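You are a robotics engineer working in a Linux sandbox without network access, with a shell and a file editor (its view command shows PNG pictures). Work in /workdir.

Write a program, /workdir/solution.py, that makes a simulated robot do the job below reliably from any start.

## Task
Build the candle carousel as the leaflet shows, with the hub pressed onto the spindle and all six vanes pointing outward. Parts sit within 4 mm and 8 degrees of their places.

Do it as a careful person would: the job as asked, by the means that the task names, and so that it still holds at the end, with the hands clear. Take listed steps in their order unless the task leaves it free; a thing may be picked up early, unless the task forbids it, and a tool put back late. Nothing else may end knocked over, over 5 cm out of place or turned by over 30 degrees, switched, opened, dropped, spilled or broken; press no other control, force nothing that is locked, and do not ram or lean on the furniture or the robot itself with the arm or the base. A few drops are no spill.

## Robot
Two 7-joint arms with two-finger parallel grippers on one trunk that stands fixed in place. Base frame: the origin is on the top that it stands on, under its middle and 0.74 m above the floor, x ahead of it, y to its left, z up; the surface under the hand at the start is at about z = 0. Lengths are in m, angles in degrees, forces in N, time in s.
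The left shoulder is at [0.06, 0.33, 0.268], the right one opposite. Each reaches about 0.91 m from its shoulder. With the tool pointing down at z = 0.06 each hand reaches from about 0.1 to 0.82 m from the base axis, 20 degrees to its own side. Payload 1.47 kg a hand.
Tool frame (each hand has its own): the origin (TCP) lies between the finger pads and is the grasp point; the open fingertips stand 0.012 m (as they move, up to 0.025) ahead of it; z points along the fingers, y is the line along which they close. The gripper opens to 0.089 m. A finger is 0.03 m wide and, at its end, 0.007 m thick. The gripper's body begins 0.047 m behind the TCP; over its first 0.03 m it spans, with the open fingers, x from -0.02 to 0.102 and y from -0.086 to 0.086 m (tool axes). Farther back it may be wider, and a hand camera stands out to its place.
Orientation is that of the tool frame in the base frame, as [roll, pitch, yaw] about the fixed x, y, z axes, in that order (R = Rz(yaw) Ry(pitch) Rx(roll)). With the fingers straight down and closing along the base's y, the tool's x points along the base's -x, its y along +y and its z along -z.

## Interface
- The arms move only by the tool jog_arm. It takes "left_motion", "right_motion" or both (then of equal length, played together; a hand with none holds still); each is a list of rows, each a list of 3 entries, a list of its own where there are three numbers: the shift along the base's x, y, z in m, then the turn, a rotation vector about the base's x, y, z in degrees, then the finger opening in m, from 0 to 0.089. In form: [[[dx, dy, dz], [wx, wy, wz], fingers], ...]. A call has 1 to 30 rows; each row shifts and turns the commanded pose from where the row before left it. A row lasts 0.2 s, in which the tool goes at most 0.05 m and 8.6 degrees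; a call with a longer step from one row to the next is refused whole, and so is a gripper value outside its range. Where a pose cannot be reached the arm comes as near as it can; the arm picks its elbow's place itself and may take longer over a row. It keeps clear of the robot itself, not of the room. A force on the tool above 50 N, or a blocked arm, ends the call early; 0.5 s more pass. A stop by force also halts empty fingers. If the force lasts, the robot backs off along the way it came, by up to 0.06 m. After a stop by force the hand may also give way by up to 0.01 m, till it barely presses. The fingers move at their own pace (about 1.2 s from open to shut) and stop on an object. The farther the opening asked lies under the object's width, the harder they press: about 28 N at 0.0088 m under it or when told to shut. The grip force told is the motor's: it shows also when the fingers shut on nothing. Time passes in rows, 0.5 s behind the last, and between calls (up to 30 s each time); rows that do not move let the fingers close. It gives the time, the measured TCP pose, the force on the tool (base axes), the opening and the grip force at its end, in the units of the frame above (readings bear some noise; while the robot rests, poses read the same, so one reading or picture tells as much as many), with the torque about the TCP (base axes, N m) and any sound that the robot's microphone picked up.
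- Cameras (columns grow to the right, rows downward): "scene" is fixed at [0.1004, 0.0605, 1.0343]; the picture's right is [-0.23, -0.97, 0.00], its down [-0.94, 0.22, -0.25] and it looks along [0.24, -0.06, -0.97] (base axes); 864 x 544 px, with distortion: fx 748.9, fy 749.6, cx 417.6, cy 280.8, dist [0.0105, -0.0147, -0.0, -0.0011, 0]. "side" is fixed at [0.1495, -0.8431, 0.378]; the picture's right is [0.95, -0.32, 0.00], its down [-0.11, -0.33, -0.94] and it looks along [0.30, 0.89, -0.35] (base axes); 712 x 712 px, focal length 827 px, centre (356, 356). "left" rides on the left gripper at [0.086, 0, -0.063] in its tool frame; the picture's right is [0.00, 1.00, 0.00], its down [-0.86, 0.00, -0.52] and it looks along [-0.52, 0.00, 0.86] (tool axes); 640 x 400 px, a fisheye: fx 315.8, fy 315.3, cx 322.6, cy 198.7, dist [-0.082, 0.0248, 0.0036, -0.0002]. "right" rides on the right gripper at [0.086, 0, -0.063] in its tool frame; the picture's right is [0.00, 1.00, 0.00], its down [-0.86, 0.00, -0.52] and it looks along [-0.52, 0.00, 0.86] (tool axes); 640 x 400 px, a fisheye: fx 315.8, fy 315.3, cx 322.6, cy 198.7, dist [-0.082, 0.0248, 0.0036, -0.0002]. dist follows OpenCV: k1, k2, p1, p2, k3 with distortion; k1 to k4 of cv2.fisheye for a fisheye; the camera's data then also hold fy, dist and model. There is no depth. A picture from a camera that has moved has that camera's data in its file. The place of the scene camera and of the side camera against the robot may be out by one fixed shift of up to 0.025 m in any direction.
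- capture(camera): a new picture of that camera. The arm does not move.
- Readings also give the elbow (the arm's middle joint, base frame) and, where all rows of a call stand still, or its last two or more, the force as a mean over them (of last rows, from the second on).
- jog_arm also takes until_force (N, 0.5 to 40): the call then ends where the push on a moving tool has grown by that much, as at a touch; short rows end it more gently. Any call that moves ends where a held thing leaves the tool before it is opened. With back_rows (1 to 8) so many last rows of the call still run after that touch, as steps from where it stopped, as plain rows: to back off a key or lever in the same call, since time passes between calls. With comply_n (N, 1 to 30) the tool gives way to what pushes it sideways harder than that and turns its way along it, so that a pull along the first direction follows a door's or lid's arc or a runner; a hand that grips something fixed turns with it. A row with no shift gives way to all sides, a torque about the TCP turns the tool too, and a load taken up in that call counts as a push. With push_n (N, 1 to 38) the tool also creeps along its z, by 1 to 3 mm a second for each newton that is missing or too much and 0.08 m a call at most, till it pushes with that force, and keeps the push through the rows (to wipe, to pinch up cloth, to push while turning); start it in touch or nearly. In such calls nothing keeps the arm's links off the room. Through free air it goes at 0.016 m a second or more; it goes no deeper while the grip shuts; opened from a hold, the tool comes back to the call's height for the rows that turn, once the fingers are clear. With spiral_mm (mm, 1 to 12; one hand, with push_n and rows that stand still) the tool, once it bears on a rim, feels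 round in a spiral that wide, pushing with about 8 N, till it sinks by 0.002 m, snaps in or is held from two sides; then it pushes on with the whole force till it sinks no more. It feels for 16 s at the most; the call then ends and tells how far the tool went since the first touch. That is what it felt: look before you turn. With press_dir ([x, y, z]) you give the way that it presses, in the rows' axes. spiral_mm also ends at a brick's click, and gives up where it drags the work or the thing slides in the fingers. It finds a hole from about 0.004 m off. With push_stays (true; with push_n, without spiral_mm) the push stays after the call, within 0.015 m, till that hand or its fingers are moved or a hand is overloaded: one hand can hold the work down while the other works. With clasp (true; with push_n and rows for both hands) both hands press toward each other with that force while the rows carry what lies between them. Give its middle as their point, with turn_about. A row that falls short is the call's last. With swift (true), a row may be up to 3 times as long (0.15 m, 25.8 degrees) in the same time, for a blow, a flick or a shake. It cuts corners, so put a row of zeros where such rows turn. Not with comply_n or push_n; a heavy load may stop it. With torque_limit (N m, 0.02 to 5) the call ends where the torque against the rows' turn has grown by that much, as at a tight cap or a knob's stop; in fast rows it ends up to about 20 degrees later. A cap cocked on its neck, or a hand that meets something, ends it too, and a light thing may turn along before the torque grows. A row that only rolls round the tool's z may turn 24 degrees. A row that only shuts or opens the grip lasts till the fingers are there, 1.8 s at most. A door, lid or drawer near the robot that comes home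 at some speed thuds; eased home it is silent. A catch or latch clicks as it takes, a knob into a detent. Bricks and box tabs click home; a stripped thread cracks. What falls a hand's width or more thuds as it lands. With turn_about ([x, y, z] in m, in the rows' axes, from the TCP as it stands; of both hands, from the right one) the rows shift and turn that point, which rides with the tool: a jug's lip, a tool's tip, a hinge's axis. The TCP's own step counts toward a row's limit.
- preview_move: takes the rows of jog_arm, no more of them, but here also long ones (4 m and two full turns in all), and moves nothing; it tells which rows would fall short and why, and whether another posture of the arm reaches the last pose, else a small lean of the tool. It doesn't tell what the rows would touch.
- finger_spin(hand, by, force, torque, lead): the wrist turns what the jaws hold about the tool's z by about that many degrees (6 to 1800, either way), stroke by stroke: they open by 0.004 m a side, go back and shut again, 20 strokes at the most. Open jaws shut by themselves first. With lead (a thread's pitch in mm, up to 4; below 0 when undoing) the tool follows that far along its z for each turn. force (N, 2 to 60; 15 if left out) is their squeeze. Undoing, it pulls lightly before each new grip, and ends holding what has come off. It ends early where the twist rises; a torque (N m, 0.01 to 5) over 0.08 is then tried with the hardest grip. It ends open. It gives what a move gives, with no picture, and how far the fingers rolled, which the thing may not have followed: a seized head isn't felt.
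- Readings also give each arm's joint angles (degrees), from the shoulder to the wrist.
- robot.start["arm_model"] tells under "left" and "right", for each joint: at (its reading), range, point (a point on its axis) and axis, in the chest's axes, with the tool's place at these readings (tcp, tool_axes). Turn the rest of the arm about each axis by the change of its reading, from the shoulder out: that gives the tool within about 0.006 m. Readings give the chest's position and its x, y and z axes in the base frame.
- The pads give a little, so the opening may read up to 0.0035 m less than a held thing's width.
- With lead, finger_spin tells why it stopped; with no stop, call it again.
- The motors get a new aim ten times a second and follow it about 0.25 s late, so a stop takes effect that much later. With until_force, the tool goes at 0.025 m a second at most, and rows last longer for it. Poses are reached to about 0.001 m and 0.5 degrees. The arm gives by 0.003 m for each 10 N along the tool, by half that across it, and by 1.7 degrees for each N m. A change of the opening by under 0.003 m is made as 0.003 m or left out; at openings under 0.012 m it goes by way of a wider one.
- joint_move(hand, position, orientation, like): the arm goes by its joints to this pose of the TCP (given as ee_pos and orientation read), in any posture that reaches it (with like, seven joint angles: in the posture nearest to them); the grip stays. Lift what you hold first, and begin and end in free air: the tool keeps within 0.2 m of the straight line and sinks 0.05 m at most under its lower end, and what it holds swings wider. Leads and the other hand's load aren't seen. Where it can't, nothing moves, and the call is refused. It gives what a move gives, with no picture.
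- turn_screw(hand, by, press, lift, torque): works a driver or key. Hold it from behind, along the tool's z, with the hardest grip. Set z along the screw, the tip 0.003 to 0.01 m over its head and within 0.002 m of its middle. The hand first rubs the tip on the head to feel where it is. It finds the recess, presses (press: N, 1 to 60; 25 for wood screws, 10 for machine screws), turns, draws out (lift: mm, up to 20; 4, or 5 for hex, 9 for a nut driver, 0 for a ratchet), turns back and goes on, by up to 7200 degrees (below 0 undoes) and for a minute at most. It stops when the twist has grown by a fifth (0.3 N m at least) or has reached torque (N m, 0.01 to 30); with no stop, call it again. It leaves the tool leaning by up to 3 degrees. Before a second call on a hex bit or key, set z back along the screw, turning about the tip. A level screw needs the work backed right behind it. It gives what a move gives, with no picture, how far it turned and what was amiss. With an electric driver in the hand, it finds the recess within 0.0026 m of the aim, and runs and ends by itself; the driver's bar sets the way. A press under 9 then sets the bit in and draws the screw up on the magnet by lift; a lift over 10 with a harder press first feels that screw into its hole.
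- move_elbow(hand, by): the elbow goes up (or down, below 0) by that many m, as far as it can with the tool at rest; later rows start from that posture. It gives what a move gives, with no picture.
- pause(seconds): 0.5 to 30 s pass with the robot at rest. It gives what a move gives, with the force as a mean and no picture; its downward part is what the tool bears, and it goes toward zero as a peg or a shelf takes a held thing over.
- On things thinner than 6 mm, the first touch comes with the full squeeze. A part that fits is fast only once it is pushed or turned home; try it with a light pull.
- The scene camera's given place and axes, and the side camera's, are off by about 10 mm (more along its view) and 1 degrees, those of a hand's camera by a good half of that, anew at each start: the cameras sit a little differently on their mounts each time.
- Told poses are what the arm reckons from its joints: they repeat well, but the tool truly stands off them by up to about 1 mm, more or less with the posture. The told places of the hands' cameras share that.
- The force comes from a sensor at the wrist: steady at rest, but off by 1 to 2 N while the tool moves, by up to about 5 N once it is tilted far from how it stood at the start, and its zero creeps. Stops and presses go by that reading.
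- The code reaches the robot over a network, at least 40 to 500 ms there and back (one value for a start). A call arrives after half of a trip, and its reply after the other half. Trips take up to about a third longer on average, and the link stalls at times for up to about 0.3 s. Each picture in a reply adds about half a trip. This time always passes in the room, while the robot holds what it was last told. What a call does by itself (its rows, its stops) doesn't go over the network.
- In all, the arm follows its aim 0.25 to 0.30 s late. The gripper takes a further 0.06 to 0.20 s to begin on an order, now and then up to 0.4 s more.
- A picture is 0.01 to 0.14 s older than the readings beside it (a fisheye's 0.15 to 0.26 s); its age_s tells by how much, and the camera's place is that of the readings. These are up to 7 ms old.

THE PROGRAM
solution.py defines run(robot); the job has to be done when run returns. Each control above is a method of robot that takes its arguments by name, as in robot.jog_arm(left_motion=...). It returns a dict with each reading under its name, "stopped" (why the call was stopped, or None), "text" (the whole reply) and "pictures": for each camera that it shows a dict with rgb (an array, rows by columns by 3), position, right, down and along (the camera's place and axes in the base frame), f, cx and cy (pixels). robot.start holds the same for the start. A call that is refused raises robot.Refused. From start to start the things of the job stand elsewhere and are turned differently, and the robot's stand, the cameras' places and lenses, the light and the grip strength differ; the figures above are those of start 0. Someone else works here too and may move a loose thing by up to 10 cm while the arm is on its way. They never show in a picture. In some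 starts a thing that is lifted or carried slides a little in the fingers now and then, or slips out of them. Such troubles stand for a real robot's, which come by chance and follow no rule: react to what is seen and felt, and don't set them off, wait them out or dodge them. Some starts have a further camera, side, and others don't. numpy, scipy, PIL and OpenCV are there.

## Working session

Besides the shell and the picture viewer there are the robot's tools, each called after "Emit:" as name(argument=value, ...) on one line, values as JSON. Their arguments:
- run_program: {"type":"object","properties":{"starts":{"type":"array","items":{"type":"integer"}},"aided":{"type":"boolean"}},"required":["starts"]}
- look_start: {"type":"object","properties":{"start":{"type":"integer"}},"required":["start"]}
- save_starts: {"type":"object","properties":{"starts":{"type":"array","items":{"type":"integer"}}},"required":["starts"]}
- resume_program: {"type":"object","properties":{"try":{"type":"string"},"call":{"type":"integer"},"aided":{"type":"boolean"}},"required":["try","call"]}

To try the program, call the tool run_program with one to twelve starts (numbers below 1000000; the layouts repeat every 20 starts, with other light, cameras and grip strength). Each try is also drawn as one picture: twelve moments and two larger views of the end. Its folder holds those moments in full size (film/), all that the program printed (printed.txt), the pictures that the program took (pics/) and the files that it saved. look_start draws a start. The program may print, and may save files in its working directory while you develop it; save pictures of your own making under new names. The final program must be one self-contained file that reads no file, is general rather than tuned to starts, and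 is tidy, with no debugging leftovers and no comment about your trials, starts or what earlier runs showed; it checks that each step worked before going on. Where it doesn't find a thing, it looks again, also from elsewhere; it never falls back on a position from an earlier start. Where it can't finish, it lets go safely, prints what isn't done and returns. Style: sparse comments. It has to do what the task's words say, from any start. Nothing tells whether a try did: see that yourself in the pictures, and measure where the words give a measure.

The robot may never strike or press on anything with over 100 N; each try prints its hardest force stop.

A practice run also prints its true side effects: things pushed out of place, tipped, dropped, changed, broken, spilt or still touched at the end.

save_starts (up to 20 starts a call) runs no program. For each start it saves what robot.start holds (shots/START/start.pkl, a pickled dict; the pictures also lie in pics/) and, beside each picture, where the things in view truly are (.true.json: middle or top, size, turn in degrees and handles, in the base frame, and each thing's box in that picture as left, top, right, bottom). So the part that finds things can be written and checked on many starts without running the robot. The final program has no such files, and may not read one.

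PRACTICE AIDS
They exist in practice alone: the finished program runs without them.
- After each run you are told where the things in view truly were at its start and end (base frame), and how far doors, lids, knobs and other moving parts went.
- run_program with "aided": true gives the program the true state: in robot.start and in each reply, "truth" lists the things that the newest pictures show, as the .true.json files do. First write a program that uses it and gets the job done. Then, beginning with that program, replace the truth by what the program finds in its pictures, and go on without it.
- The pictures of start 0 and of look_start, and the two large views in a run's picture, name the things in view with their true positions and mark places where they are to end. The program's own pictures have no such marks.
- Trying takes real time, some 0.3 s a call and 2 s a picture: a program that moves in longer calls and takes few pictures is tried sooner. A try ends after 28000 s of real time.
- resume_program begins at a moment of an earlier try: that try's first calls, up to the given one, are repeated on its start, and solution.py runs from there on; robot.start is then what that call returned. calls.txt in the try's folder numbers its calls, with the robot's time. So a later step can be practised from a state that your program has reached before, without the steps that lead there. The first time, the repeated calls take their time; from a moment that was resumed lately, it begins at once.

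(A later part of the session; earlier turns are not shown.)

```bash
cd /workdir; sed -n 420,715p src/f_job.py
```

```text
            self.recheck(seat.support, [shot], SIGHTING.get(kind))

    def insert(self, arm, seat, goal, rim, floor=0):
        """Lowers the held part past a rim to a floor, both in mm over its seat, and tries a little aside after a miss."""
        kind = arm.load.kind
        force, clear = 4 if kind is Taper or floor else 10, True

        def height():
            return (arm.pose[2, 3] - goal()[2, 3]) / MM

        for along, across in ASIDE:
            yaw = split(goal())[1]
            aim = frame((level(yaw) * along + level(yaw + 90) * across) * MM) @ goal()
            if clear:
                for over in (5, 2):
                    arm.go(raised(aim, (rim + over) * MM))
            else:
                aim = raised(arm.aimed, -height() * MM)
            arm.feel(raised(aim, (floor or -kind.slack) * MM), force * (1 if clear else 1.5))
            dbg(f'inserted {kind.name} {along} {across}', offset(goal(), arm.pose), arm.force, true_error(kind, arm.pose @ arm.grip))  #dev
            if height() > floor + 3:
                self.sight(arm, seat)
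            if height() < floor + (2 if clear else 3):
                return True
            clear = not clear or height() > rim - 4
            if clear:
                arm.go(raised(arm.aimed, max(2, rim + 3 - height()) * MM), 0.01)
        return False

    def approach(self, arm, seat, goal):
        """Brings the held part over its goal, which shifts with what the pictures show."""
        hover = (arm.load.kind.depth + 18) * MM
        self.travel(arm, raised(goal(), hover), down=False)
        for _ in range(4):
            self.sight(arm, seat)
            over = raised(goal(), arm.pose[2, 3] - goal()[2, 3])
            if apart(arm.pose, over) < 5 * MM and apart(over, goal()) < hover + 0.04:
                break
            arm.play(arm.between(arm.aimed, over) + [over] + arm.between(over, raised(goal(), hover), 0.02))

    def bring(self, arm, seat, turned):
        kind = seat.kind

        def goal():
            return seat.pose @ turned @ inverse(arm.grip)

        def on_spindle():
            return frame((apply(self.spindle.pose, Z * 0.22) - apply(self.base.pose, Z * 0.226)) * [1, 1, 0]) @ goal()

        self.approach(arm, seat, goal)
        stages = {Bridge: [(on_spindle, kind.depth, 45), (goal, 18)], Hub: [(on_spindle, kind.depth)]}.get(kind, [(goal, kind.depth)])
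        if not all(self.insert(arm, seat, *stage) for stage in stages):
            raise Trouble(f'the {kind.name} did not go in')

    def release(self, arm):
        opening, arm.load = arm.load.kind.opening, None
        arm.open(opening)
        arm.go(raised(arm.aimed, 0.055), 0.015)

    def put_back(self, arm):
        thing = arm.load

        def goal():
            return thing.settled() @ inverse(arm.grip)

        self.approach(arm, None, goal)
        if not self.insert(arm, None, goal, 5 if thing.kind in (Bridge, Hub) else 24):
            arm.feel(goal(), 3)
        self.release(arm)

    def lay_out(self, thing):
        for _ in range(4):
            cost, arm, pinch, place = min(self.layouts(thing), key=lambda way: way[0])
            dbg(f'lay out {thing.kind.name} {arm.side} cost {cost:.2f}', thing.pose @ pinch, place, place @ inverse(pinch))  #dev
            if self.rehearse(arm, thing, pinch, place):
                break
        else:
            return
        self.failures.append((arm, thing.pose @ pinch))
        self.take(arm, thing, pinch)
        self.travel(arm, raised(place, 0.03))
        arm.feel(place, 4, 3 * MM)
        arm.load, thing.lost = None, True
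        arm.open(thing.kind.opening)
        arm.go(arm.aimed @ frame(Z * -0.04), 0.008)

    def sits(self, thing, shots):
        fit = self.fit(thing, shots, SEATED[thing.kind])
        if not thing.seat.bears(fit.pose):
            # A hidden tip leaves the height open, so the seated pose stands unless it fits clearly worse.
            firm = self.fit(thing, shots, [spread / 8 for spread in SEATED[thing.kind]])
            fit = firm if firm.count > 0.88 * fit.count else fit
        dbg(f'seated {thing.kind.name}', fit, offset(thing.seat.nearest(fit.pose), fit.pose), true_error(thing.kind, fit.pose))  #dev
        if fit.score < (0.33 if len(shots) > 1 else 0.5) or not thing.seat.bears(fit.pose):
            return False
        if thing.kind in (Pillar, Spindle, Hub):
            thing.put(fit.pose)
        return True

    def check_seated(self, thing, shots):
        if not self.sits(thing, shots):
            raise Trouble(f'the {thing.kind.name} does not seem to sit right')

    def mount(self, seats):
        """Takes a part and puts it on one of the seats."""
        thing, seat, arm, hold, turned = self.plan(seats)
        kind, tried = thing.kind, thing.pose @ hold
        if kind in (Bridge, Hub):
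            self.inspect(arm)
        try:
            self.take(arm, thing, hold)
            tried, arm.heard = seat.pose @ turned @ hold, ''
            self.bring(arm, seat, turned)
        except Trouble:
            self.failures.append((arm, tried))
            raise
        pose = arm.pose @ arm.grip
        thing.lay(seat.nearest(pose), seat)
        if kind is Hub:
            thing.put(pose)
            self.snapped = 'snap' in arm.heard
        self.release(arm)
        self.check_seated(thing, [arm.look()])

    def inspect(self, arm):
        """Measures the base and the tall parts that stand in it."""
        arm.opening = 70
        shots = self.views(arm, apply(self.base.pose, Z * 0.19), 0.18, 42, (100, 190))
        self.recheck(self.base, shots)
        for thing in self.known():
            if thing.seat and thing.kind in (Pillar, Spindle):
                thing.local = thing.rest
                self.check_seated(thing, shots)

    def press(self):
        """Pushes the hub home by its cap, and keeps the tool on the spindle's axis while the arm gives."""
        def tool(yaw):
            return tool_at(apply(self.hub.pose, Z * (Hub.top + fingertip(17) + 2) * MM), yaw)

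        obstacles = self.obstacles(self.hub, self.spindle)
        arm, yaw = min(((arm, split(arm.pose)[1] + a) for arm in self.arms for a in range(0, 360, 30)),
                       key=lambda way: self.cost(way[0], tool(way[1]), 36, obstacles) + np.linalg.norm(offset(way[0].pose, tool(way[1]))) / 200)
        self.use(arm)
        arm.opening, arm.heard = 36, ''
        self.travel(arm, raised(tool(yaw), 0.025))
        self.check_seated(self.hub, [arm.look()])
        arm.feel(tool(yaw), 4, 3 * MM)
        arm.open(0)
        start, axis = arm.aimed, arm.pose[:3, 3]
        self.presses += 1
        for _ in range(22):
            self.snapped = 'snap' in arm.heard
            if self.snapped or arm.force[2] > 42:
                break
            arm.play([frame((axis - arm.pose[:3, 3]) * [1, 1, 0] - Z * 2 * MM) @ arm.aimed])
            dbg('press', true_error(Hub, self.hub.pose))  #dev
        arm.go(start, 4 * MM)
        arm.open(36)
        arm.go(raised(arm.aimed, 0.035), 0.015)
        self.check_seated(self.hub, [arm.look()])
        self.hub.rest = self.hub.local

    # ------------------------------------------------------------ the whole job

    def free_hands(self):
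        for arm in self.arms:
            if arm.load:
                arm.wait(2)
                if arm.grips(arm.load.kind):
                    self.put_back(arm)
                else:
                    arm.load.lost, arm.load = True, None
            if arm.opening < 20:
                arm.open(arm.gap + 16)
            if arm.pose[2, 3] < 0.33:
                arm.go(raised(arm.aimed, arm.home[2, 3] - arm.pose[2, 3]), 0.02)

    def review(self):
        """Looks at the carousel from all round, notes which seats hold their parts, and returns the pictures."""
        shots = []
        for arm in sorted(self.arms, key=lambda arm: apart(arm.pose, arm.home), reverse=True):
            self.use(arm)
            arm.opening = 89
            shots += self.views(arm, apply(self.base.pose, Z * 0.13), 0.29, 42, (45, 225))
        self.recheck(self.base, shots)
        for seat in self.seats:
            if seat.kind is Hub and (self.hub.seat or self.hub.lost):
                self.find_wheel(seat, shots)
            thing = self.occupant(seat) or next(iter(self.lost(seat.kind)), None)
            if thing and (seat.support is self.base or seat.support.seat):
                if not thing.seat:
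                    thing.lay(seat.pose, seat)
                if not self.sits(thing, shots) and not self.locked(thing):
                    thing.lose()
        return shots

    def sway(self):
        """How far the pillars' lean carries the hub off the base's axis."""
        tops = [apply(thing.pose, Z * 0.215) - apply(thing.seat.pose, Z * 0.215) for thing in self.all(Pillar) if thing.seat]
        return sum(tops, np.zeros(3)) / 2 * [1, 1, 0]

    def find_wheel(self, seat, shots):
        """Finds how far the hub has turned, and leaves open which of its sockets hold the vanes."""
        poses = [frame(self.sway()) @ seat.nearest(self.hub.pose) @ spin(a) for a in range(-30, 30, 2)]
        scores = resemblance(shots, Hub.marks, poses)
        for socket in self.seats[-6:]:
            scores += np.maximum(resemblance(shots, Vane.marks, [T @ socket.place for T in poses]) - 0.3, 0)
            if self.occupant(socket):
                self.occupant(socket).lose()
        dbg('wheel', np.argmax(scores) * 2 - 30, self.sway() / MM, scores)  #dev
        self.hub.lay(poses[np.argmax(scores)], seat)

    def straighten(self):
        """Brings the frame upright by one of the vanes."""
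        thing, arm, hold = min(((thing, arm, hold) for thing in self.all(Vane) for arm in self.arms for hold in Vane.holds),
                               key=lambda way: self.cost(way[1], way[0].pose @ way[2], Vane.opening, self.obstacles(way[0], self.hub)))
        self.use(arm)
        self.grasp(arm, thing, hold)
        arm.go(frame(-self.sway()) @ arm.aimed, 1.5 * MM)
        arm.open(Vane.opening)
        arm.go(raised(arm.aimed, 0.055), 0.015)

    def take_stock(self):
        """Looks the table over from both sides and finds the parts that are not where they were."""
        shots = []
        for arm in sorted(self.arms, key=lambda arm: apart(arm.pose, arm.home), reverse=True):
            seen = self.overview(arm, self.places)
            if not arm.calibrated:
                self.calibrate(arm, seen)
            shots += seen
        for thing in self.known():
            if not thing.seat:
                self.confirm(thing, shots)
        self.survey(shots)
        if self.base.known and (self.lost() or len(self.empty()) < len(self.seats)):
            shots += self.review()
        for thing in self.lost() * self.base.known:
            self.track(thing, shots)
        self.places = OVERVIEW + FURTHER * bool(self.lost())
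        if self.lost():
            raise Trouble(f'a {self.lost()[0].kind.name} is not in sight')

    def step(self):
        """Does what is next; true once the carousel is seen to be whole."""
        if self.hub.seat and not self.snapped and self.presses < 3:
            self.press()
        elif self.due():
            if self.due()[0].kind is Hub:
                self.review()
            self.mount(self.due())
        else:
            self.review()
            if self.lost():
                raise Trouble(f'a {self.lost()[0].kind.name} is not on its seat')
            if np.linalg.norm(self.sway()) > 2.8 * MM:
                self.straighten()
                raise Trouble('the frame was leaning')
            return True
        checkpoint(self)  #dev
        return False

    def build(self):
        unsure = True
        unsure = not RESUME  #dev
        for mishaps in range(MISHAPS):
            try:
                if unsure:
                    self.free_hands()
                    self.take_stock()
                    checkpoint(self)  #dev
                while not self.step():
                    pass
                return True
            except (Trouble, self.robot.Refused) as trouble:
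                print(f'Setback: {trouble}')
                unsure = True
                halt(mishaps + 1)  #dev
        return False

    def withdraw(self):
        """Puts down what the hands hold and takes them clear, as far as that can be done."""
        for action in (self.free_hands, self.free_hands, *(lambda arm=arm: self.park(arm) for arm in self.arms)):
            try:
                action()
            except (Trouble, self.robot.Refused) as trouble:
                print(f'Setback: {trouble}')


def run(robot):
    job = Job(robot)
    RESUME and restore(job, RESUME)  #dev
    whole = job.build()
    job.withdraw()
    undone = [f'a {seat.kind.name} is not in its place' for seat in job.empty()]
    undone += ['the hub was not heard to snap home'] * (not job.snapped) + ['the last check was not passed'] * (not whole)
    print('Not done: ' + '; '.join(undone) if undone else 'The carousel is built.')
```

```bash
cd /workdir; cat src/b_parts.py; cat src/e_world.py
```

```text
# ---------------------------------------------------------------- the hand and the parts

DOWN = np.diag([-1.0, 1.0, -1.0])
MOUNT = frame([0.0863, 0, -0.0631], turn(Y * -31.13) @ turn(Z * 90))


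def fingertip(gap):
    """How far the fingertips stand ahead of the TCP at an opening, both in mm."""
    return np.sqrt(51 ** 2 - (gap / 2 - 10.5) ** 2) - 27.7


def finger_outline(gap):
    tip, rows = fingertip(gap), []
    for s in (-1, 1):
        y = s * (gap / 2 + 0.2)
        rows += [line((-15, y, tip - 22), (-15, y, tip - 3), (0, -s, 0), DARK, 10),
                 line((-12, y, tip + 0.3), (12, y, tip + 0.3), (0, -s, 1), DARK, 10),
                 line((15, y + s * 3, tip - 0.15), (15, y + s * 6, tip - 0.15), Z, DARK, 4),
                 line((15, y + s * 7.1, tip - 9), (15, y + s * 7.1, tip - 1), Y * s, DARK, 6)]
    return np.vstack(rows)


def finger_solids(gap):
    tip, solids = fingertip(gap), []
    for s in (-1, 1):
        for width, inner, outer, end in ((15.5, -0.6, 8.5, tip + 1.5), (12, 0, 17, tip - 6), (19, 1, 26, -14), (19, 1, 50, -28)):
            low, high = sorted([s * (gap / 2 + inner), s * (gap / 2 + outer)])
            solids.append(block((-width, low, -80), (width, high, end)))
    return solids


def hand_boxes(gap):
    """Low and high corners of the boxes that hold the fingers, gripper, camera and wrist."""
    tip, h = fingertip(gap) + 1, gap / 2
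    return np.array([[(-15, -h - 7, -22), (15, h + 7, tip)], [(-10, -h - 15, -22), (10, h + 15, tip - 8)],
                     [(-18, -h - 32, -40), (18, h + 32, -18)], [(-22, -h - 46, -77), (22, h + 46, -40)],
                     [(-48, -58, -130), (48, 58, -77)], [(60, -20, -90), (104, 20, -45)],
                     [(30, -12, -135), (90, 12, -70)], [(-62, -62, -310), (62, 62, -130)]]) * MM


def hold(at, tilt=0.0, yaw=0.0):
    """A tool pose in a part's frame: the camera is on the part's -x side at yaw 0, and tilt lowers it."""
    return frame(np.array(at) * MM, turn(Z * yaw) @ turn(Y * -tilt) @ DOWN)


def slanted(z, tilt, depth):
    """A tilted hold in which the pads' leading corner reaches past the part's z axis by a depth."""
    s, c = np.sin(np.radians(tilt)), np.cos(np.radians(tilt))
    return hold((depth - 23 * s - 15 * abs(c), 0, z + 23 * c - 15 * s * np.clip(3 * c, -1, 1)), tilt)


def pinching(at, closing, toward, depth, tilts=(90,)):
    """Tool poses that close along one direction on a point, and come at it about along another."""
    place = frame(np.array(at) * MM, np.column_stack([toward, closing, np.cross(toward, closing)]))
    return [place @ slanted(0, tilt, depth) @ spin(a) for tilt in tilts for a in (0, 180)]


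def lying(z, pitch=90.0):
    return frame(Z * z * MM, turn(Y * pitch))


class Kind:
    """What is known of a kind of part.

    rests, marks: how it stands at first, and the probes that find it there; rack: the height of what it stands in.
    falls, flips, trail: the same for a fallen part, with its look-alike turns; the first fall suits a hold.
    holds, slants: tool poses for mounting it; pinches: more of them, only for laying it out anew.
    """
    rack, plugs, slants = 0, [], []
    slides = [(0.6, 0.4, -9, 0.02), (3, 5, -30, 0.09)]


class Base(Kind):
    name, turns, cell = 'base', range(0, 180, 3), 3
    rests = [frame()]
    spread = (4, 4, 0.5, 0.1, 0.1, 3)
    cups = [level(a)[:2] * 82 for a in (45, 135, 225, 315)]
    edges = np.vstack([ring(102, 22, WALNUT, count=60), ring(8.1, 32.5, BRASS)]
                      + [ring(5.1, 22, DARK, (x, 0), 16) for x in (-62, 62)]
                      + [ring(r, z, BRASS, c) for c in cups for r, z in ((17.05, 25.6), (10.1, 40.1))])
    solids = [post((0, 102), (22, 102))] + [post((22, 10.1), (40, 10.1), c) for c in cups]
    room = np.vstack([balls(circle(90, 11, count=30), 12), balls(circle(62, 11, count=20), 11)]
                     + [balls([[*c, 28]], 15) for c in cups])
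    marks = np.vstack([probes(circle(13, 26, c, 6), circle(23, 22, c, 6), yellow=2) for c in cups]
                      + [probes(circle(5, 32, count=4), circle(16, 22, count=4), yellow=2)]
                      + [probes([x, 0, 22], circle(10, 22, (x, 0), 4), bright=-2) for x in (-62, 62)])

    @staticmethod
    def outline(eye):
        return Base.edges


class Pillar(Kind):
    name, turns, cell = 'pillar', [0], 2
    notch, depth, slack, squeeze = 15, 15, 5, 0
    rests, rack = [frame(Z * 5 * MM)], 20
    spread = (4, 4, 0.4, 0.2, 0.2, 0)
    width, opening, symmetry = 18, 38, 15
    holds, slants = [hold((0, 0, 157))], [slanted(147, tilt, 6) for tilt in (45, 60, 30)]
    pinches = [T for z in (88, 48, 128) for T in pinching(Z * z, Y, X, 5, (90, 70, 110))]
    shaft = [(41, 7.0), (52, 7.6), (68, 8.4), (85, 7.9), (100, 7.4), (116, 6.95), (130, 6.8)]
    solids = [post((0, 4.6), (15, 4.6)), post((15, 9), (35, 9)), post((35, 6.8), (137, 6.8)),
              post((137, 9), (160, 9)), post((160, 3.8), (174, 3.4))]
    room = balls([[0, 0, z] for z in range(6, 172, 11)], 9)
    marks = stem_probes(range(35, 166, 13), 17, yellow=6)
    falls, flips = [lying(9), lying(28)], [frame(), about((0, 0, 88), Y * 180)]
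    trail = np.vstack([side_probes([Z * z for z in range(8, 175, 16)], 16, bright=1.5, yellow=3),
                       probes([Z * 10, Z * 20, Z * 155, Z * 167], [Z * -10, Z * -16, Z * 193, Z * 187], bright=1.5, yellow=3)])

    @staticmethod
    def outline(eye):
        return np.vstack([flanks(eye, [(2, 4.6), (13, 4.6)], PALE, 3), arc(eye, 4, 0, 1, PALE, 4),
                          flanks(eye, [(16, 9), (34, 9)], PALE), flanks(eye, Pillar.shaft, PALE, 8),
                          flanks(eye, [(138, 9), (159, 9)], PALE, 3), flanks(eye, [(161, 3.95), (171, 3.95), (177, 2.3)], PALE, 3),
                          arc(eye, 9, 15, 1, PALE), arc(eye, 9, 160, -1, PALE, 10), arc(eye, 9, 160, 1, EITHER),
                          arc(eye, 2.3, 177.3, -1, PALE, 4)])


class Taper(Kind):
    name, turns, cell = 'taper', [0], 2
    notch, depth, slack, squeeze = 15, 18, 2, 9
    rests, rack = [frame(Z * 4 * MM)], 20
    spread = (4, 4, 0.4, 0.3, 0.3, 0)
    width, opening, symmetry = 14, 32, 15
    holds, slants = [hold((0, 0, 67), tilt) for tilt in (10, 20, 30)], [slanted(57, tilt, 4.5) for tilt in (45, 30)]
    pinches = [T for z in (36, 18, 54) for T in pinching(Z * z, Y, X, 4, (90, 70, 110))]
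    solids = [post((0, 6.8), (68, 6.8)), post((68, 6.8), (79, 2.5))]
    slides = Kind.slides[:1]
    room = balls([[0, 0, z] for z in range(6, 82, 9)], 7)
    marks = stem_probes(range(30, 75, 8), 14, yellow=1.5)
    falls, flips = [lying(7), lying(28)], [frame(), about((0, 0, 38), Y * 180)]
    trail = np.vstack([side_probes([Z * z for z in range(6, 72, 9)], 13, yellow=1.5),
                       probes([Z * 5, Z * 9, Z * 66, Z * 70], [Z * -7, Z * -11, Z * 91, Z * 87], yellow=1.5)])

    @staticmethod
    def outline(eye):
        return np.vstack([flanks(eye, [(2, 6.75), (14, 6.95), (66, 6.95), (75, 5.6), (79.5, 2.4)], WAX, 3.5),
                          arc(eye, 6.4, 0.9, 1, WAX, 10), arc(eye, 2, 79.9, -1, WAX, 4)])


class Spindle(Kind):
    name, turns, cell = 'spindle', [0], 2
    notch, depth, slack, squeeze = 15, 26.5, 5, 0
    rests, rack = [frame(Z * 4 * MM)], 30
    spread = (4, 4, 0.4, 0.3, 0.3, 0)
    width, opening, symmetry = 5, 30, 15
    holds, slants = [hold((0, 0, 196))], [slanted(180, tilt, 8) for tilt in (45, 60, 30)]
    pinches = [spin(roll) @ T for z, tilts in ((152, (90, 70)), (180, (90, 60)), (6, (90, 110, 130)))
               for T in pinching(Z * z, Y, X, 5, tilts) for roll in (0, -30, 30)]
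    solids = [post((29, 44), (35, 44)), post((108, 7.7), (132, 7.7)), post((35, 2.5), (219, 2.5))]
    room = np.vstack([balls(circle(36, 34, count=14), 9), balls(circle(27, 58, count=8), 14), balls(circle(27, 82, count=8), 10),
                      balls([[0, 0, z] for z in (112, 128)], 9), balls([[0, 0, z] for z in (3, 15, *range(140, 220, 7))], 4)])
    marks = np.vstack([probes(circle(40, 35, count=16), circle(50, 35, count=16), bright=2, yellow=2),
                       stem_probes((112, 120, 128), 15, yellow=-1.5)])
    falls, flips = [lying(51, 103), lying(50, 95), lying(25, 55)], [frame()]
    trail = np.vstack([side_probes([Z * z for z in (112, 117, 123, 128)], 15, yellow=-1.5),
                       side_probes([Z * z for z in (8, 145, 165, 185, 205)], 9, bright=2),
                       probes([[0, y, 32] for y in (-40, -33, 33, 40)], [[0, y, 32] for y in (-52, -58, 58, 52)], bright=1.5, yellow=3)])

    @staticmethod
    def outline(eye):
        return np.vstack([arc(eye, 44.7, 30.5, 1, BRIGHT, 20, 80), arc(eye, 44.7, 34, -1, BRIGHT, 20, 80),
                          flanks(eye, [(110, 8), (130, 8)], RED, 2),
                          arc(eye, 7, 108, 1, RED), arc(eye, 7, 132, -1, RED),
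                          flanks(eye, [(3, 2.4), (19, 2.4)], EITHER, 4), flanks(eye, [(138, 2.4), (218, 2.4)], EITHER, 4),
                          arc(eye, 2, 219.5, -1, EITHER, 3)])


class Bridge(Kind):
    name, turns, cell = 'bridge', range(0, 180, 3), 2
    notch, depth, slack, squeeze = 180, 60, 5, 0
    rests = [frame()]
    spread = (4, 4, 0.4, 0.2, 0.2, 4)
    width, opening, symmetry = 22, 44, 180
    holds = [hold((-32, 0, 26))]
    pinches = [T for x in (0, -45, 45) for T in pinching((x, 0, 6), Y, -Z, 3, (90, 70, 110))]
    edges = np.vstack([ring(4, 12, DARK, (x, 0), 20) for x in (-62, 62)] + [ring(2.5, 12, DARK, count=16)]
                      + [line((-74, 11 * s, 12), (74, 11 * s, 12), Y * s, WALNUT, 20) for s in (-1, 1)]
                      + [line((76 * s, -9, 12), (76 * s, 9, 12), X * s, WALNUT, 4) for s in (-1, 1)])
    solids = [block((-76, -11, 0), (76, 11, 12))]
    plugs = [post((9, 5.5), (14, 5.5), (x, 0)) for x in (-62, 0, 62)]
    room = balls([[x, y, 6] for x in range(-70, 71, 10) for y in (-5, 5)], 7)
    marks = np.vstack([probes([x, 0, 12], [[x - 9, 0, 12], [x + 9, 0, 12], [x, 7, 12], [x, -7, 12]], bright=-2.5) for x in (-62, 0, 62)]
                      + [probes([x, 5 * s, 12], [x, 20 * s, 6], yellow=-7) for x in (-70, -45, -20, 20, 45, 70) for s in (-1, 1)])
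    falls, flips, trail = [frame(Z * z * MM) for z in (0, 12, 24, 175)], [frame()], marks

    @staticmethod
    def outline(eye):
        return Bridge.edges


class Hub(Kind):
    name, turns, cell = 'hub', range(0, 60, 6), 2
    notch, depth, slack, squeeze = 60, 23, 5, 0
    rests = [frame()]
    spread = (4, 4, 0.4, 0.2, 0.2, 6)
    width, opening, symmetry = 56, 80, 60
    top, socket = 24, 19
    holds = [hold((0, 0, 24), tilt, yaw) for tilt in (0, 15) for yaw in (0, 20, 40)]
    pinches = [T for a in range(0, 180, 15) for b in range(0, 360, 20) for T in pinching(Z * 12, level(a), turn(level(a) * b) @ Z, 10)]
    edges = np.vstack([ring(28.05, 24, BRIGHT, count=48)]
                      + [line(c + 3.7 * u - 2.6 * v, c + 3.7 * u + 2.6 * v, u, DARK, 3)
                         for a in range(0, 360, 60) for c in [level(a) * 19 + Z * 23.3]
                         for b in range(a, a + 360, 90) for u, v in [(level(b), level(b + 90))]])
    solids = [post((0, 28), (23.2, 28)), post((24, 8.5), (33, 8.5)), post((33, 8.5), (41, 4))]
    room = np.vstack([balls(circle(17, 12, count=10), 13), balls([[0, 0, 32]], 9)])
    marks = np.vstack([probes(circle(19, 23, count=6), circle(19, 24, count=12)[1::2], bright=-1.5),
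                       probes(circle(19, 23, count=6), circle(26, 24, count=6), bright=-1.5),
                       probes(circle(24, 24, count=12)[1::2], circle(44, 12, count=12)[1::2], bright=2.5),
                       probes([0, 0, 30], circle(19, 24, count=12)[1::4], yellow=3)])
    falls = [frame(Z * z * MM) for z in (0, 14, 30)]
    flips = [about((0, 0, 12), level(a) * b) @ spin(a) for a in range(0, 360, 30) for b in (10, 90, 146)]
    trail = probes(circle(9, 12, count=10), circle(40, 12, count=10), bright=2)

    @staticmethod
    def outline(eye):
        if unit(eye)[2] > 0.6:
            return Hub.edges
        return np.vstack([arc(eye, 28, 0, 1, LIGHT_WOOD, 20, 85), arc(eye, 28, 24, -1, LIGHT_WOOD, 20, 85),
                          flanks(eye, [(1, 28), (23, 28)], LIGHT_WOOD, 3), flanks(eye, [(25, 8.5), (33, 8.3), (40, 4.5)], WAX, 3)])


class Vane(Kind):
    """Its frame lies on the peg's axis under the stem, with x toward the blade's tip."""
    name, turns, cell = 'vane', range(0, 360, 5), 3
    notch, depth, slack, squeeze = 360, 15, 5, 0
    rests, rack = [frame(Z * 28 * MM, turn(Y * 2.5))], 28
    spread = (4, 4, 1, 1.5, 1.5, 4)
    width, opening, symmetry = 10, 23, 360
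    holds = [hold((18.5, 0, 25.9)), hold((21, 0, 27.5), -10), hold((24.3, 0, 28.5), -20)]
    pinches = (pinching((0, 0, -7), X, Z, 4.5, range(30, 151, 15))
               + [T for a in range(0, 360, 90) for T in pinching((21, 0, 5.5), turn(X * a) @ Y, turn(X * a) @ Z, 2, (90, 75, 105))])
    blade = frame(Z * 5.5 * MM, turn(X * 25))
    flare = np.array([[-0.225, s * 0.975, 0, -1 * MM] for s in (-1, 1)])
    solids = [block((-4.5, -5, 0), (41.5, 5, 11))] + placed([np.vstack([block((37, -21, -1), (95, 21, 1)), flare])], blade)
    slides = [(0.6, 0.4, -9, 0.02), (0.7, 4, -0.1, 0.05)]
    room = np.vstack([balls([[x, 0, 5.5] for x in range(0, 42, 8)], 6), balls([[0, 0, -4], [0, 0, -11]], 4.5),
                      balls(apply(blade, np.array([[48, 0, 0], [62, 7, 0], [62, -7, 0], [76, 11, 0], [76, -11, 0],
                                                   [88, 14, 0], [88, 0, 0], [88, -14, 0]]) * MM) / MM, 8)])
    marks = np.vstack([probes([x, 0, 11], [[x, -15, 9], [x, 15, 9]], bright=2) for x in (0, 10, 20, 30)]
                      + [probes([0, 0, 11], [-15, 0, 9], bright=2)]
                      + [probes([x, s * (w - 5), 5.5 + s * 0.45 * (w - 5)], [x, s * (w + 7), 5.5 + s * 0.45 * w], bright=1.6)
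                         for x, w in ((50, 11.5), (65, 14.5), (78, 17), (88, 19)) for s in (-1, 1)]
                      + [probes([91, y, 5.5 + 0.45 * y], [102, y, 5.5 + 0.45 * y], bright=1.6) for y in (-10, 0, 10)])
    falls = [frame(Z * 14 * MM, turn(Y * 11) @ turn(X * -25))] + [frame(Z * z * MM) for z in (3, 190, 230)]
    flips = [about((0, 0, 5.5), X * a) for a in range(0, 360, 36)]
    trail = np.vstack([side_probes([[x, 0, 5.5] for x in (0, 10, 20, 30)], 14, bright=2.2),
                       side_probes([[x, 0, 5.5] for x in (50, 62, 74, 86)], 27, bright=1.8),
                       probes([[x, 0, 5.5] for x in (0, 4, 84, 90)], [[x, 0, 5.5] for x in (-12, -16, 108, 104)], bright=2)])

    @staticmethod
    def outline(eye):
        e, across, up = eye / MM, Vane.blade[:3, 1], Vane.blade[:3, 2]
        over, stem = np.copysign(1, (e - Z * 5.5) @ up), box_outline(eye, (-4.5, -5.05, 0), (41.5, 5.05, 11), LIGHT_WOOD, 3.5)
        rows = [stem[stem[:, 0] < 35 * MM], box_outline(eye, (-3.5, -3.55, -14.1), (3.5, 3.55, -2), BIRCH, 2)]
        for s in (-1, 1):
            face = Z * 5.5 + up * over * (-0.9 if s * e @ across > 16 else 0.9)
            rows.append(line(face + X * 39 + across * s * 10.1, face + X * 89 + across * s * 21.6, across * s, LIGHT_WOOD, 14))
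        face, z = Z * 5.5 + up * over * (-0.9 if e[0] > 96 else 0.9), 11 * (e[2] > 5.5)
        rows += [line(face + X * 96.1 - across * 17, face + X * 96.1 + across * 17, X, LIGHT_WOOD, 10),
                 line((41.5, -4, z), (41.5, 4, z), X, EITHER, 5)]
        if e[0] < -4.5:
            rows.append(line((-4.5, -4, z), (-4.5, 4, z), -X, EITHER, 5))
        return np.vstack(rows)


# ---------------------------------------------------------------- what is on the table

TABLE, WIDE = ((0.04, -0.46), (0.53, 0.46)), ((0.03, -0.6), (0.62, 0.6))
# The trunk with its foot, the arms' columns and the far side of the table, where the leaflet stands.
KEEP_OUT = np.vstack([balls([[0, 0, z] for z in range(0, 700, 30)], 32),
                      balls([[x, y, z] for x, y in ((0, -15), (0, 15), (35, 0)) for z in (15, 55, 95)], 42),
                      balls([[60, y, z] for z in range(0, 330, 50) for y in (-330, 330)], 75),
                      balls([[585 + z / 2, y, z] for z in range(0, 250, 40) for y in range(-560, 561, 56)], 45)])


class Thing:
    """A part, at a pose in the frame of the part that carries it or else in the base frame."""

    def __init__(self, kind):
        self.kind, self.local, self.rest = kind, frame(), frame()
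        self.seat, self.lost, self.fallen = None, True, False

    @property
    def support(self):
        return self.seat and self.seat.support

    @property
    def known(self):
        return not self.lost and (not self.support or self.support.known)

    def lay(self, pose, seat=None, fallen=False):
        """Notes that the part rests at this pose, loose or on a seat."""
        self.seat, self.lost, self.fallen = seat, False, fallen
        self.put(pose)
        self.rest = self.local

    def lose(self):
        self.lay(self.pose)
        self.lost = True

    @property
    def pose(self):
        return self.support.pose @ self.local if self.support else self.local

    def put(self, pose):
        self.local = inverse(self.support.pose) @ pose if self.support else pose

    def settled(self):
        """The pose at which the part would rest in its present place."""
        axes = turn(swing(self.local[:3, :3] @ self.rest[2, :3], Z)) @ self.local[:3, :3]
        local = frame([*self.local[:2, 3], self.rest[2, 3]], axes)
        return self.support.pose @ local if self.support else local

    def room(self, pose=None):
        T = self.pose if pose is None else pose
        return np.column_stack([apply(T, self.kind.room[:, :3]), self.kind.room[:, 3]])


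def middle(kind, pose):
    return apply(pose, kind.trail[:, :3].mean(axis=0))


def bottom(kind, pose):
    return float((apply(pose, kind.room[:, :3])[:, 2] - kind.room[:, 3]).min())


def gap_between(a, b):
    """The least distance between two sets of balls."""
    return float((np.linalg.norm(a[:, None, :3] - b[None, :, :3], axis=2) - a[:, 3:] - b[:, 3]).min())


def overlap(eye, a, b):
    """The share of the balls a that another ball lies before or behind, seen from the eye."""
    (ua, ra), (ub, rb) = ((unit(s[:, :3] - eye), s[:, 3] / np.linalg.norm(s[:, :3] - eye, axis=1)) for s in (a, b))
    return float(np.mean((np.linalg.norm(ua[:, None] - ub, axis=2) < ra[:, None] + rb).any(axis=1)))


def clearance(tool, boxes, obstacles):
    """The least distance of the hand's boxes from a set of balls."""
    points = apply(inverse(tool), obstacles[:, :3])
    outside = np.maximum(boxes[:, None, 0] - points, points - boxes[:, None, 1]).clip(0)
    return float((np.linalg.norm(outside, axis=2) - obstacles[:, 3]).min())


def headroom(tool, boxes, obstacles):
    """The least clearance of the hand as it comes straight down from above everything to 6 cm over a pose."""
    lowered = np.vstack([obstacles - [0, 0, h, 0] for h in np.arange(0.06, 0.27, 0.025)])
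    return clearance(tool, boxes, lowered[lowered[:, 2] > tool[2, 3] - 0.05])


def lowest(tool, boxes):
    """The height of the lowest corner of the hand's boxes."""
    return float((boxes * tool[2, :3]).min(axis=1).sum(axis=1).min() + tool[2, 3])


def set_down(kind, pinch):
    """The tool pose that lays a pinched part at the origin, turned as nearly as the table allows to its first
    fall, and by how many degrees it stays short of that."""
    fall = kind.falls[0]
    tilt, yaw = split(fall @ pinch)
    for share in np.linspace(1, 0, 26):
        tool = tool_at(np.zeros(3), yaw, share * tilt)
        pose = tool @ inverse(pinch)
        part, hand = bottom(kind, pose), lowest(tool, hand_boxes(kind.opening))
        if part < hand + 7 * MM:
            break
    return frame([*-middle(kind, pose)[:2], 1.5 * MM - min(part, hand)]) @ tool, np.linalg.norm(swing(pose[2, :3], fall[2, :3]))


def match(kind, pose, shots, spread, others=(), reaches=(6, 4, 2.5, 2)):
    """Fits a standing part near a pose; the others' solids may hide it."""
    back = inverse(pose)
    fit = Fit([(shot, lambda x, shot=shot: shot.view @ shifted(pose, x), kind.outline,
                kind.solids + placed(shot.fingers + list(others), back)) for shot in shots], spread, reaches=reaches)
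    fit.pose = shifted(pose, fit.x)
    return fit


def match_held(kind, grip, shot, others):
    """Fits a part between the fingers: where it was in the tool's frame, unless it has clearly slid from there."""
    view, down = shot.view @ shot.tool, -shot.tool[2, :3] * [1, 0, 1]
    pivot = frame(Z * (fingertip(shot.gap) - 5) * MM, turn(swing(Z, down)))

    def slid(x):
        return pivot @ nudge(x) @ inverse(pivot) @ grip

    def solids(x):
        return kind.solids + placed(shot.fingers + others, inverse(shot.tool @ slid(x)))

    def attempt(x, spread):
        fit = Fit([(shot, lambda x: view @ slid(x), kind.outline, solids(x))], spread, x)
        fit.pose = slid(fit.x)
        return fit

    best = firm = attempt(np.zeros(6), (0.6, 0.15, 0.6, 0.25, 0.4, 0.3))
    eye = inverse(view @ grip)[:3, 3]
    rows = kind.outline(eye)
    rows = rows[~hidden(eye, rows[:, :3], solids(np.zeros(6)))]
    for side, pitch, least, share in kind.slides:
        slides = np.array([[x, 0, z, 0, a, 0] for x in side * np.arange(-2.6, 3, 1.3) for z in range(-16, 21, 2)
                           for a in pitch * np.arange(-2.4, 2.5, 0.4) if (side > 1 or abs(x) < 0.1) and a >= least], float)
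        starts = [best.x, *slides[likeliest(shot, rows, [view @ slid(x) for x in slides], 3)]]
        fit = max((attempt(x, (side, 0.15, 8, 0.25, pitch, 0.3)) for x in starts),
                  key=lambda fit: (fit.x[4] > least, fit.merit()))
        if fit.x[4] > least and fit.count >= best.count and fit.faults <= best.faults - 2.5 - share * len(best.good):
            best = fit
    best.slid = best is not firm
    return best


def told_mount(shots):
    """Where the robot takes the camera to sit on the tool, apart from a steady offset of the arm's readings."""
    rows = np.vstack([np.hstack([shot.reading[:3, :3], np.eye(3)]) for shot in shots] + [0.3 * np.eye(6)[3:]])
    places = np.r_[np.concatenate([shot.told[:3, 3] - shot.reading[:3, 3] for shot in shots]), np.zeros(3)]
    axes = Rotation.from_matrix([shot.reading[:3, :3].T @ shot.told[:3, :3] for shot in shots]).mean().as_matrix()
    return frame(np.linalg.lstsq(rows, places, rcond=None)[0][:3], axes)


def finger_view(shot):
    rows = finger_outline(shot.gap)
    return shot, lambda x: inverse(MOUNT @ nudge(x)) @ frame(np.array(x[-3:]) * MM + X * 0.4 * MM), lambda eye: rows, []


def fix_by_fingers(shot):
    """How the camera sits on its mount, roughly, from where it sees the fingers."""
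    across, along = np.arange(-13.5, 13.6, 1.5), np.arange(-32, 33, 4)
    shifts = np.array([[x, y, z, 0, 0, 0, 0, 0, 0] for z in along for x in across for y in across])
    best = likeliest(shot, finger_outline(shot.gap), [frame(-x[:3] * MM) @ inverse(MOUNT) for x in shifts], 4)
    fits = [Fit([finger_view(shot)], [10, 10, 20, 0.3, 0.3, 0.3, 0, 0, 0], shifts[i], (4, 3, 2, 2)) for i in best]
    return max(fits, key=lambda fit: fit.count)


def fix_by_base(shots, base, rough):
    """How the camera sits on its mount, from the fingers and the carousel's base seen from several sides."""
    views = [(shot, lambda x, shot=shot: inverse(shot.tool @ MOUNT @ nudge(x)) @ shifted(base, x[6:12]), Base.outline,
              Base.solids + placed(shot.fingers, inverse(base))) for shot in shots]
    spread = [10, 10, 20, 0.7, 0.7, 0.7, 5, 5, 0.2, 0.05, 0.05, 3, 0.2, 0.05, 0.2]
    return Fit(views + [finger_view(shot) for shot in shots], spread, np.r_[rough[:6], np.zeros(9)], (8, 6, 4, 2.5, 2, 2))
```

```bash
cd /workdir; cat src/c_vision.py
```

```text
# ---------------------------------------------------------------- pictures

class Shot:
    """A hand camera's picture with its lens, the poses that the robot told and the fingers' opening."""

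    def __init__(self, picture, reading, gap):
        raw = picture['rgb'].astype(np.float32)
        self.rgb = cv2.GaussianBlur(raw, (0, 0), 0.6)
        logs = np.log(cv2.GaussianBlur(raw, (0, 0), 1.0) + 6)
        self.tones = np.dstack([logs[..., :2].mean(axis=2), logs @ np.float32([-1, 2, -1])])
        self.focal = np.array([picture['f'], picture.get('fy', picture['f'])])
        self.centre = np.array([picture['cx'], picture['cy']])
        self.dist = np.asarray(picture['dist'], float)
        axes = np.column_stack([picture['right'], picture['down'], picture['along']])
        self.told = frame(picture['position'], Rotation.from_matrix(axes).as_matrix())
        self.reading, self.gap = reading, gap

    def correct(self, told_mount, fix):
        self.tool = self.told @ inverse(told_mount)
        self.fingers = placed(finger_solids(self.gap), self.tool)
        self.pose = self.tool @ MOUNT @ fix
        self.view = inverse(self.pose)

    def without(self, balls):
        """A copy that shows nothing where these balls are."""
        points, mask = apply(self.view, balls[:, :3]), np.zeros(self.rgb.shape[:2], np.uint8)
        for (u, v), radius in zip(self.project(points), balls[:, 3] / np.linalg.norm(points, axis=1) * self.focal[0]):
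            cv2.circle(mask, (int(u), int(v)), int(radius), 1, -1)
        shot = copy.copy(self)
        shot.tones = np.where(mask[..., None], np.float32(np.nan), self.tones)
        return shot

    def project(self, points):
        """Pixels of points given in the camera's frame."""
        across = np.maximum(np.hypot(points[..., 0], points[..., 1]), 1e-9)
        a = np.arctan2(across, points[..., 2])
        b, k = a * a, self.dist
        scale = a * (1 + b * (k[0] + b * (k[1] + b * (k[2] + b * k[3])))) / across
        return points[..., :2] * scale[..., None] * self.focal + self.centre

    def covers(self, pixels, margin=4):
        height, width = self.rgb.shape[:2]
        u, v = pixels[..., 0], pixels[..., 1]
        return ((u > margin) & (u < width - 1 - margin) & (v > margin) & (v < height - 1 - margin)
                & (np.linalg.norm(pixels - self.centre, axis=-1) < 0.485 * width - margin))

    def remoteness(self, point):
        """The distance to a point, which counts for more if the picture does not show it."""
        eye = self.pose[:3, 3]
        shown = self.covers(self.project(apply(self.view, point)), 35) and not hidden(eye, point[None], self.fingers)[0]
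        return np.linalg.norm(point - eye) + (not shown)

    @staticmethod
    def sample(image, pixels):
        pixels = pixels.astype(np.float32)
        return cv2.remap(image, pixels[..., 0], pixels[..., 1], cv2.INTER_LINEAR, borderMode=cv2.BORDER_REPLICATE)

    def layer(self, grid, z, image):
        """The picture laid onto a grid at one height; not a number where it shows nothing of it."""
        points = grid + Z * z
        pixels = self.project(apply(self.view, points))
        sparse = points[::3, ::3]
        behind = hidden(self.pose[:3, 3], sparse.reshape(-1, 3), self.fingers).reshape(sparse.shape[:2])
        behind = behind.repeat(3, 0).repeat(3, 1)[:grid.shape[0], :grid.shape[1]]
        out = self.sample(image, pixels)
        out[behind | ~self.covers(pixels)] = np.nan
        return out

    def trace(self, rows, T):
        """Pixels, steps along the edge and outward normals of an outline whose frame is T in the camera's."""
        at = self.project(apply(T, rows[:, :3]))
        along = self.project(apply(T, rows[:, :3] + 0.1 * rows[:, 3:6])) - at
        out = self.project(apply(T, rows[:, :3] + 1e-4 * rows[:, 6:9])) - at
        normal = unit(along)[:, ::-1] * [1, -1]
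        span = np.clip(4 * np.linalg.norm(along, axis=1, keepdims=True), 1.0, 3.5)
        return at, unit(along) * span, normal * np.where(np.sum(normal * out, axis=1) < 0, -1, 1)[:, None]

    def slopes(self, at, along, normal, tone, reach):
        """Offsets along each normal, and how steeply the colour falls there as the tone asks."""
        steps = np.arange(-reach - 1.5, reach + 1.6, 0.5)
        path = at[:, None] + steps[:, None] * normal[:, None]
        colour = sum(self.sample(self.rgb, path + k * along[:, None]) for k in (-1, -0.5, 0, 0.5, 1)) / 5
        mean = colour.mean(axis=1, keepdims=True) + 12
        fall = colour[:, :-4] - colour[:, 4:]
        bright, yellow = fall.sum(axis=2) / mean.sum(axis=2), (fall / mean) @ [-1, 2, -1]
        return steps[2:-2], tone[:, :1] * bright + tone[:, 1:2] * yellow + tone[:, 2:] * np.abs(bright)

    def edges(self, at, along, normal, tone, reach):
        """Offset and contrast of the best edge within reach along each normal."""
        steps, slope = self.slopes(at, along, normal, tone, reach)
        steps, before, middle, after = steps[1:-1], slope[:, :-2], slope[:, 1:-1], slope[:, 2:]
        peaks = np.where((middle >= before) & (middle > after) & (middle > 0), middle, 0)
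        best = np.argmax(peaks * np.exp(-0.7 * (steps / reach) ** 2), axis=1)
        i = np.arange(len(at)), best
        bend = np.minimum(before[i] - 2 * middle[i] + after[i], -1e-6)
        return steps[best] + np.clip(0.25 * (before[i] - after[i]) / bend, -0.5, 0.5), peaks[i]


class Fit:
    """Robust least-squares match of outlines to pictures.

    A view is (shot, place, shape, solids): place(x) is the shape's frame in the camera's, shape(eye) is its
    outline and the solids, in its frame, may hide it. x has a prior about zero; a spread of zero fixes it.
    """

    def __init__(self, views, spread, start=None, reaches=(6, 4, 2.5, 2)):
        self.views, spread = views, np.asarray(spread, float)
        self.x = np.zeros(len(spread)) if start is None else np.array(start, float)
        free = np.flatnonzero(spread)
        # The last unknown lets all edges lie a little out or in, as blur and shading make them.
        prior = np.diag(np.r_[spread[free], 0.15] ** -2.0)
        self.error = spread.copy()
        for reach in reaches:
            self.marks = [self.measure(view, reach) for view in views]
            trust = np.concatenate([mark[3] for mark in self.marks])
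            miss = self.misses(self.x)
            slopes = np.column_stack([(self.misses(self.x + 0.01 * e) - miss) / 0.01 for e in np.eye(len(spread))[free]]
                                     + [np.ones(len(miss))])
            step = np.zeros(len(prior))
            for width in np.array([1.0, 0.7, 0.5, 0.45, 0.45, 0.45]) * reach:
                weight = 2.5 * trust / (1 + ((miss + slopes @ step) / width) ** 2) ** 2
                normal = slopes.T @ (slopes * weight[:, None]) + prior
                step = -np.linalg.solve(normal, slopes.T @ (weight * miss) + prior @ np.r_[self.x[free], 0])
            self.x[free] += step[:-1]
            self.error[free] = np.sqrt(np.diag(np.linalg.inv(normal)))[:-1]
        self.good = (np.abs(miss + slopes @ step) < 1.0) & (trust > 0.3)
        self.count, self.faults = int(self.good.sum()), int((~self.good).sum())
        self.score = self.count / max(len(self.good), 20)

    def merit(self):
        return self.count - self.faults

    def measure(self, view, reach):
        shot, place, shape, solids = view
        T = place(self.x)
        eye = inverse(T)[:3, 3]
        rows = shape(eye)
        at, along, normal = shot.trace(rows, T)
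        seen = np.flatnonzero(shot.covers(at) & ~hidden(eye, rows[:, :3], solids))
        if not len(seen):
            return rows[seen, :3], at[seen], normal[seen], np.zeros(0)
        offset, contrast = shot.edges(at[seen], along[seen], normal[seen], rows[seen, 9:], reach)
        return rows[seen, :3], at[seen] + offset[:, None] * normal[seen], normal[seen], np.clip((contrast - 0.03) / 0.12, 0, 1)

    def misses(self, x):
        return np.concatenate([np.sum((shot.project(apply(place(x), points)) - found) * normal, axis=1)
                               for (shot, place, _, _), (points, found, normal, _) in zip(self.views, self.marks)])


def likeliest(shot, rows, frames, count=3):
    """Indices of the frames (in the camera's) at which an outline best lies on the picture's edges."""
    scores = []
    for T in frames:
        at, _, normal = shot.trace(rows, T)
        ends = shot.sample(shot.tones, np.stack([at - 2.5 * normal, at + 2.5 * normal], axis=1))
        fall = ends[:, 0] - ends[:, 1]
        slope = np.sum(fall * rows[:, 9:11], axis=1) + rows[:, 11] * np.abs(fall[:, 0])
        scores.append(np.mean(np.clip(slope, -0.1, 0.35) * shot.covers(at)))
    return np.argsort(scores)[::-1][:count]


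def agreement(step):
    return np.clip(np.minimum(step, 4 - step), -0.5, 1)


def resemblance(shots, marks, poses):
    """How well the pictures show a part at each of many poses."""
    points = np.array([apply(T, marks[:, :6].reshape(-1, 3)) for T in poses])
    total, seen = 0, 0
    for shot in shots:
        pixels = shot.project(apply(shot.view, points))
        tones = shot.sample(shot.tones, pixels)
        step = np.sum((tones[:, ::2] - tones[:, 1::2]) * marks[:, 6:], axis=2)
        shown = shot.covers(pixels) & ~hidden(shot.pose[:3, 3], points.reshape(-1, 3), shot.fingers).reshape(len(poses), -1)
        valid = shown[:, ::2] & shown[:, 1::2] & (step == step)
        total, seen = total + np.sum(agreement(step), axis=1, where=valid), seen + valid.sum(axis=1)
    return total / np.maximum(seen, 0.85 * min(len(shots), 2) * len(marks))


def climb(shots, marks, pose, sizes):
    """The likeliest pose near a given one, by ever smaller random steps."""
    random, middle = np.random.default_rng(0), frame(marks[:, :3].mean(axis=0))
    best = [pose @ middle]
    for size in sizes:
        poses = best + [shifted(T, size * random.normal(size=6) * [1, 1, 1.5, 1.5, 1.5, 1]) for T in best * (120 // len(best))]
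        scores = resemblance(shots, marks, np.array(poses) @ inverse(middle))
        best = [poses[i] for i in np.argsort(-scores)[:6]]
    return best[0] @ inverse(middle)


def search(shots, marks, rest, turns, low, high, count=8, cell=2 * MM):
    """The best-scoring places of a part that rests in a given way between two corners of the table."""
    pad = int(np.ceil(np.abs(apply(rest, marks[:, :6].reshape(-1, 3))[:, :2]).max() * 1.42 / cell)) + 1
    size = np.ceil((np.array(high) - low) / cell).astype(int)
    xs, ys = (low[k] + cell * np.arange(-pad, size[k] + pad) for k in (0, 1))
    grid = np.stack(np.broadcast_arrays(xs[:, None], ys[None], 0.0), axis=-1)
    layers = {}

    def window(k, point, weights):
        key = k, round(point[2] / cell)
        if key not in layers:
            layers[key] = shots[k].layer(grid, key[1] * cell, shots[k].tones)
        if key + weights not in layers:
            layers[key + weights] = layers[key] @ np.float32(weights)
        i, j = pad + np.round(point[:2] / cell).astype(int)
        return layers[key + weights][i:i + size[0], j:j + size[1]]

    best, best_turn = np.full(size, -1, np.float32), np.zeros(size)
    for angle in turns:
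        T = spin(angle) @ rest
        total, seen = np.zeros(size, np.float32), np.zeros(size, np.float32)
        for inside, outside, weights in zip(apply(T, marks[:, :3]), apply(T, marks[:, 3:6]), marks[:, 6:]):
            for k in range(len(shots)):
                step = window(k, inside, tuple(weights)) - window(k, outside, tuple(weights))
                valid = step == step
                np.add(total, agreement(step), out=total, where=valid)
                seen += valid
        score = total / np.maximum(seen, 0.85 * min(len(shots), 2) * len(marks))
        best_turn[score > best] = angle
        best = np.maximum(best, score)
    found = []
    for _ in range(count):
        i, j = np.unravel_index(np.argmax(best), best.shape)
        found.append((float(best[i, j]), frame(grid[i + pad, j + pad]) @ spin(best_turn[i, j]) @ rest))
        best[max(i - 10, 0):i + 11, max(j - 10, 0):j + 11] = -1
    return found
```

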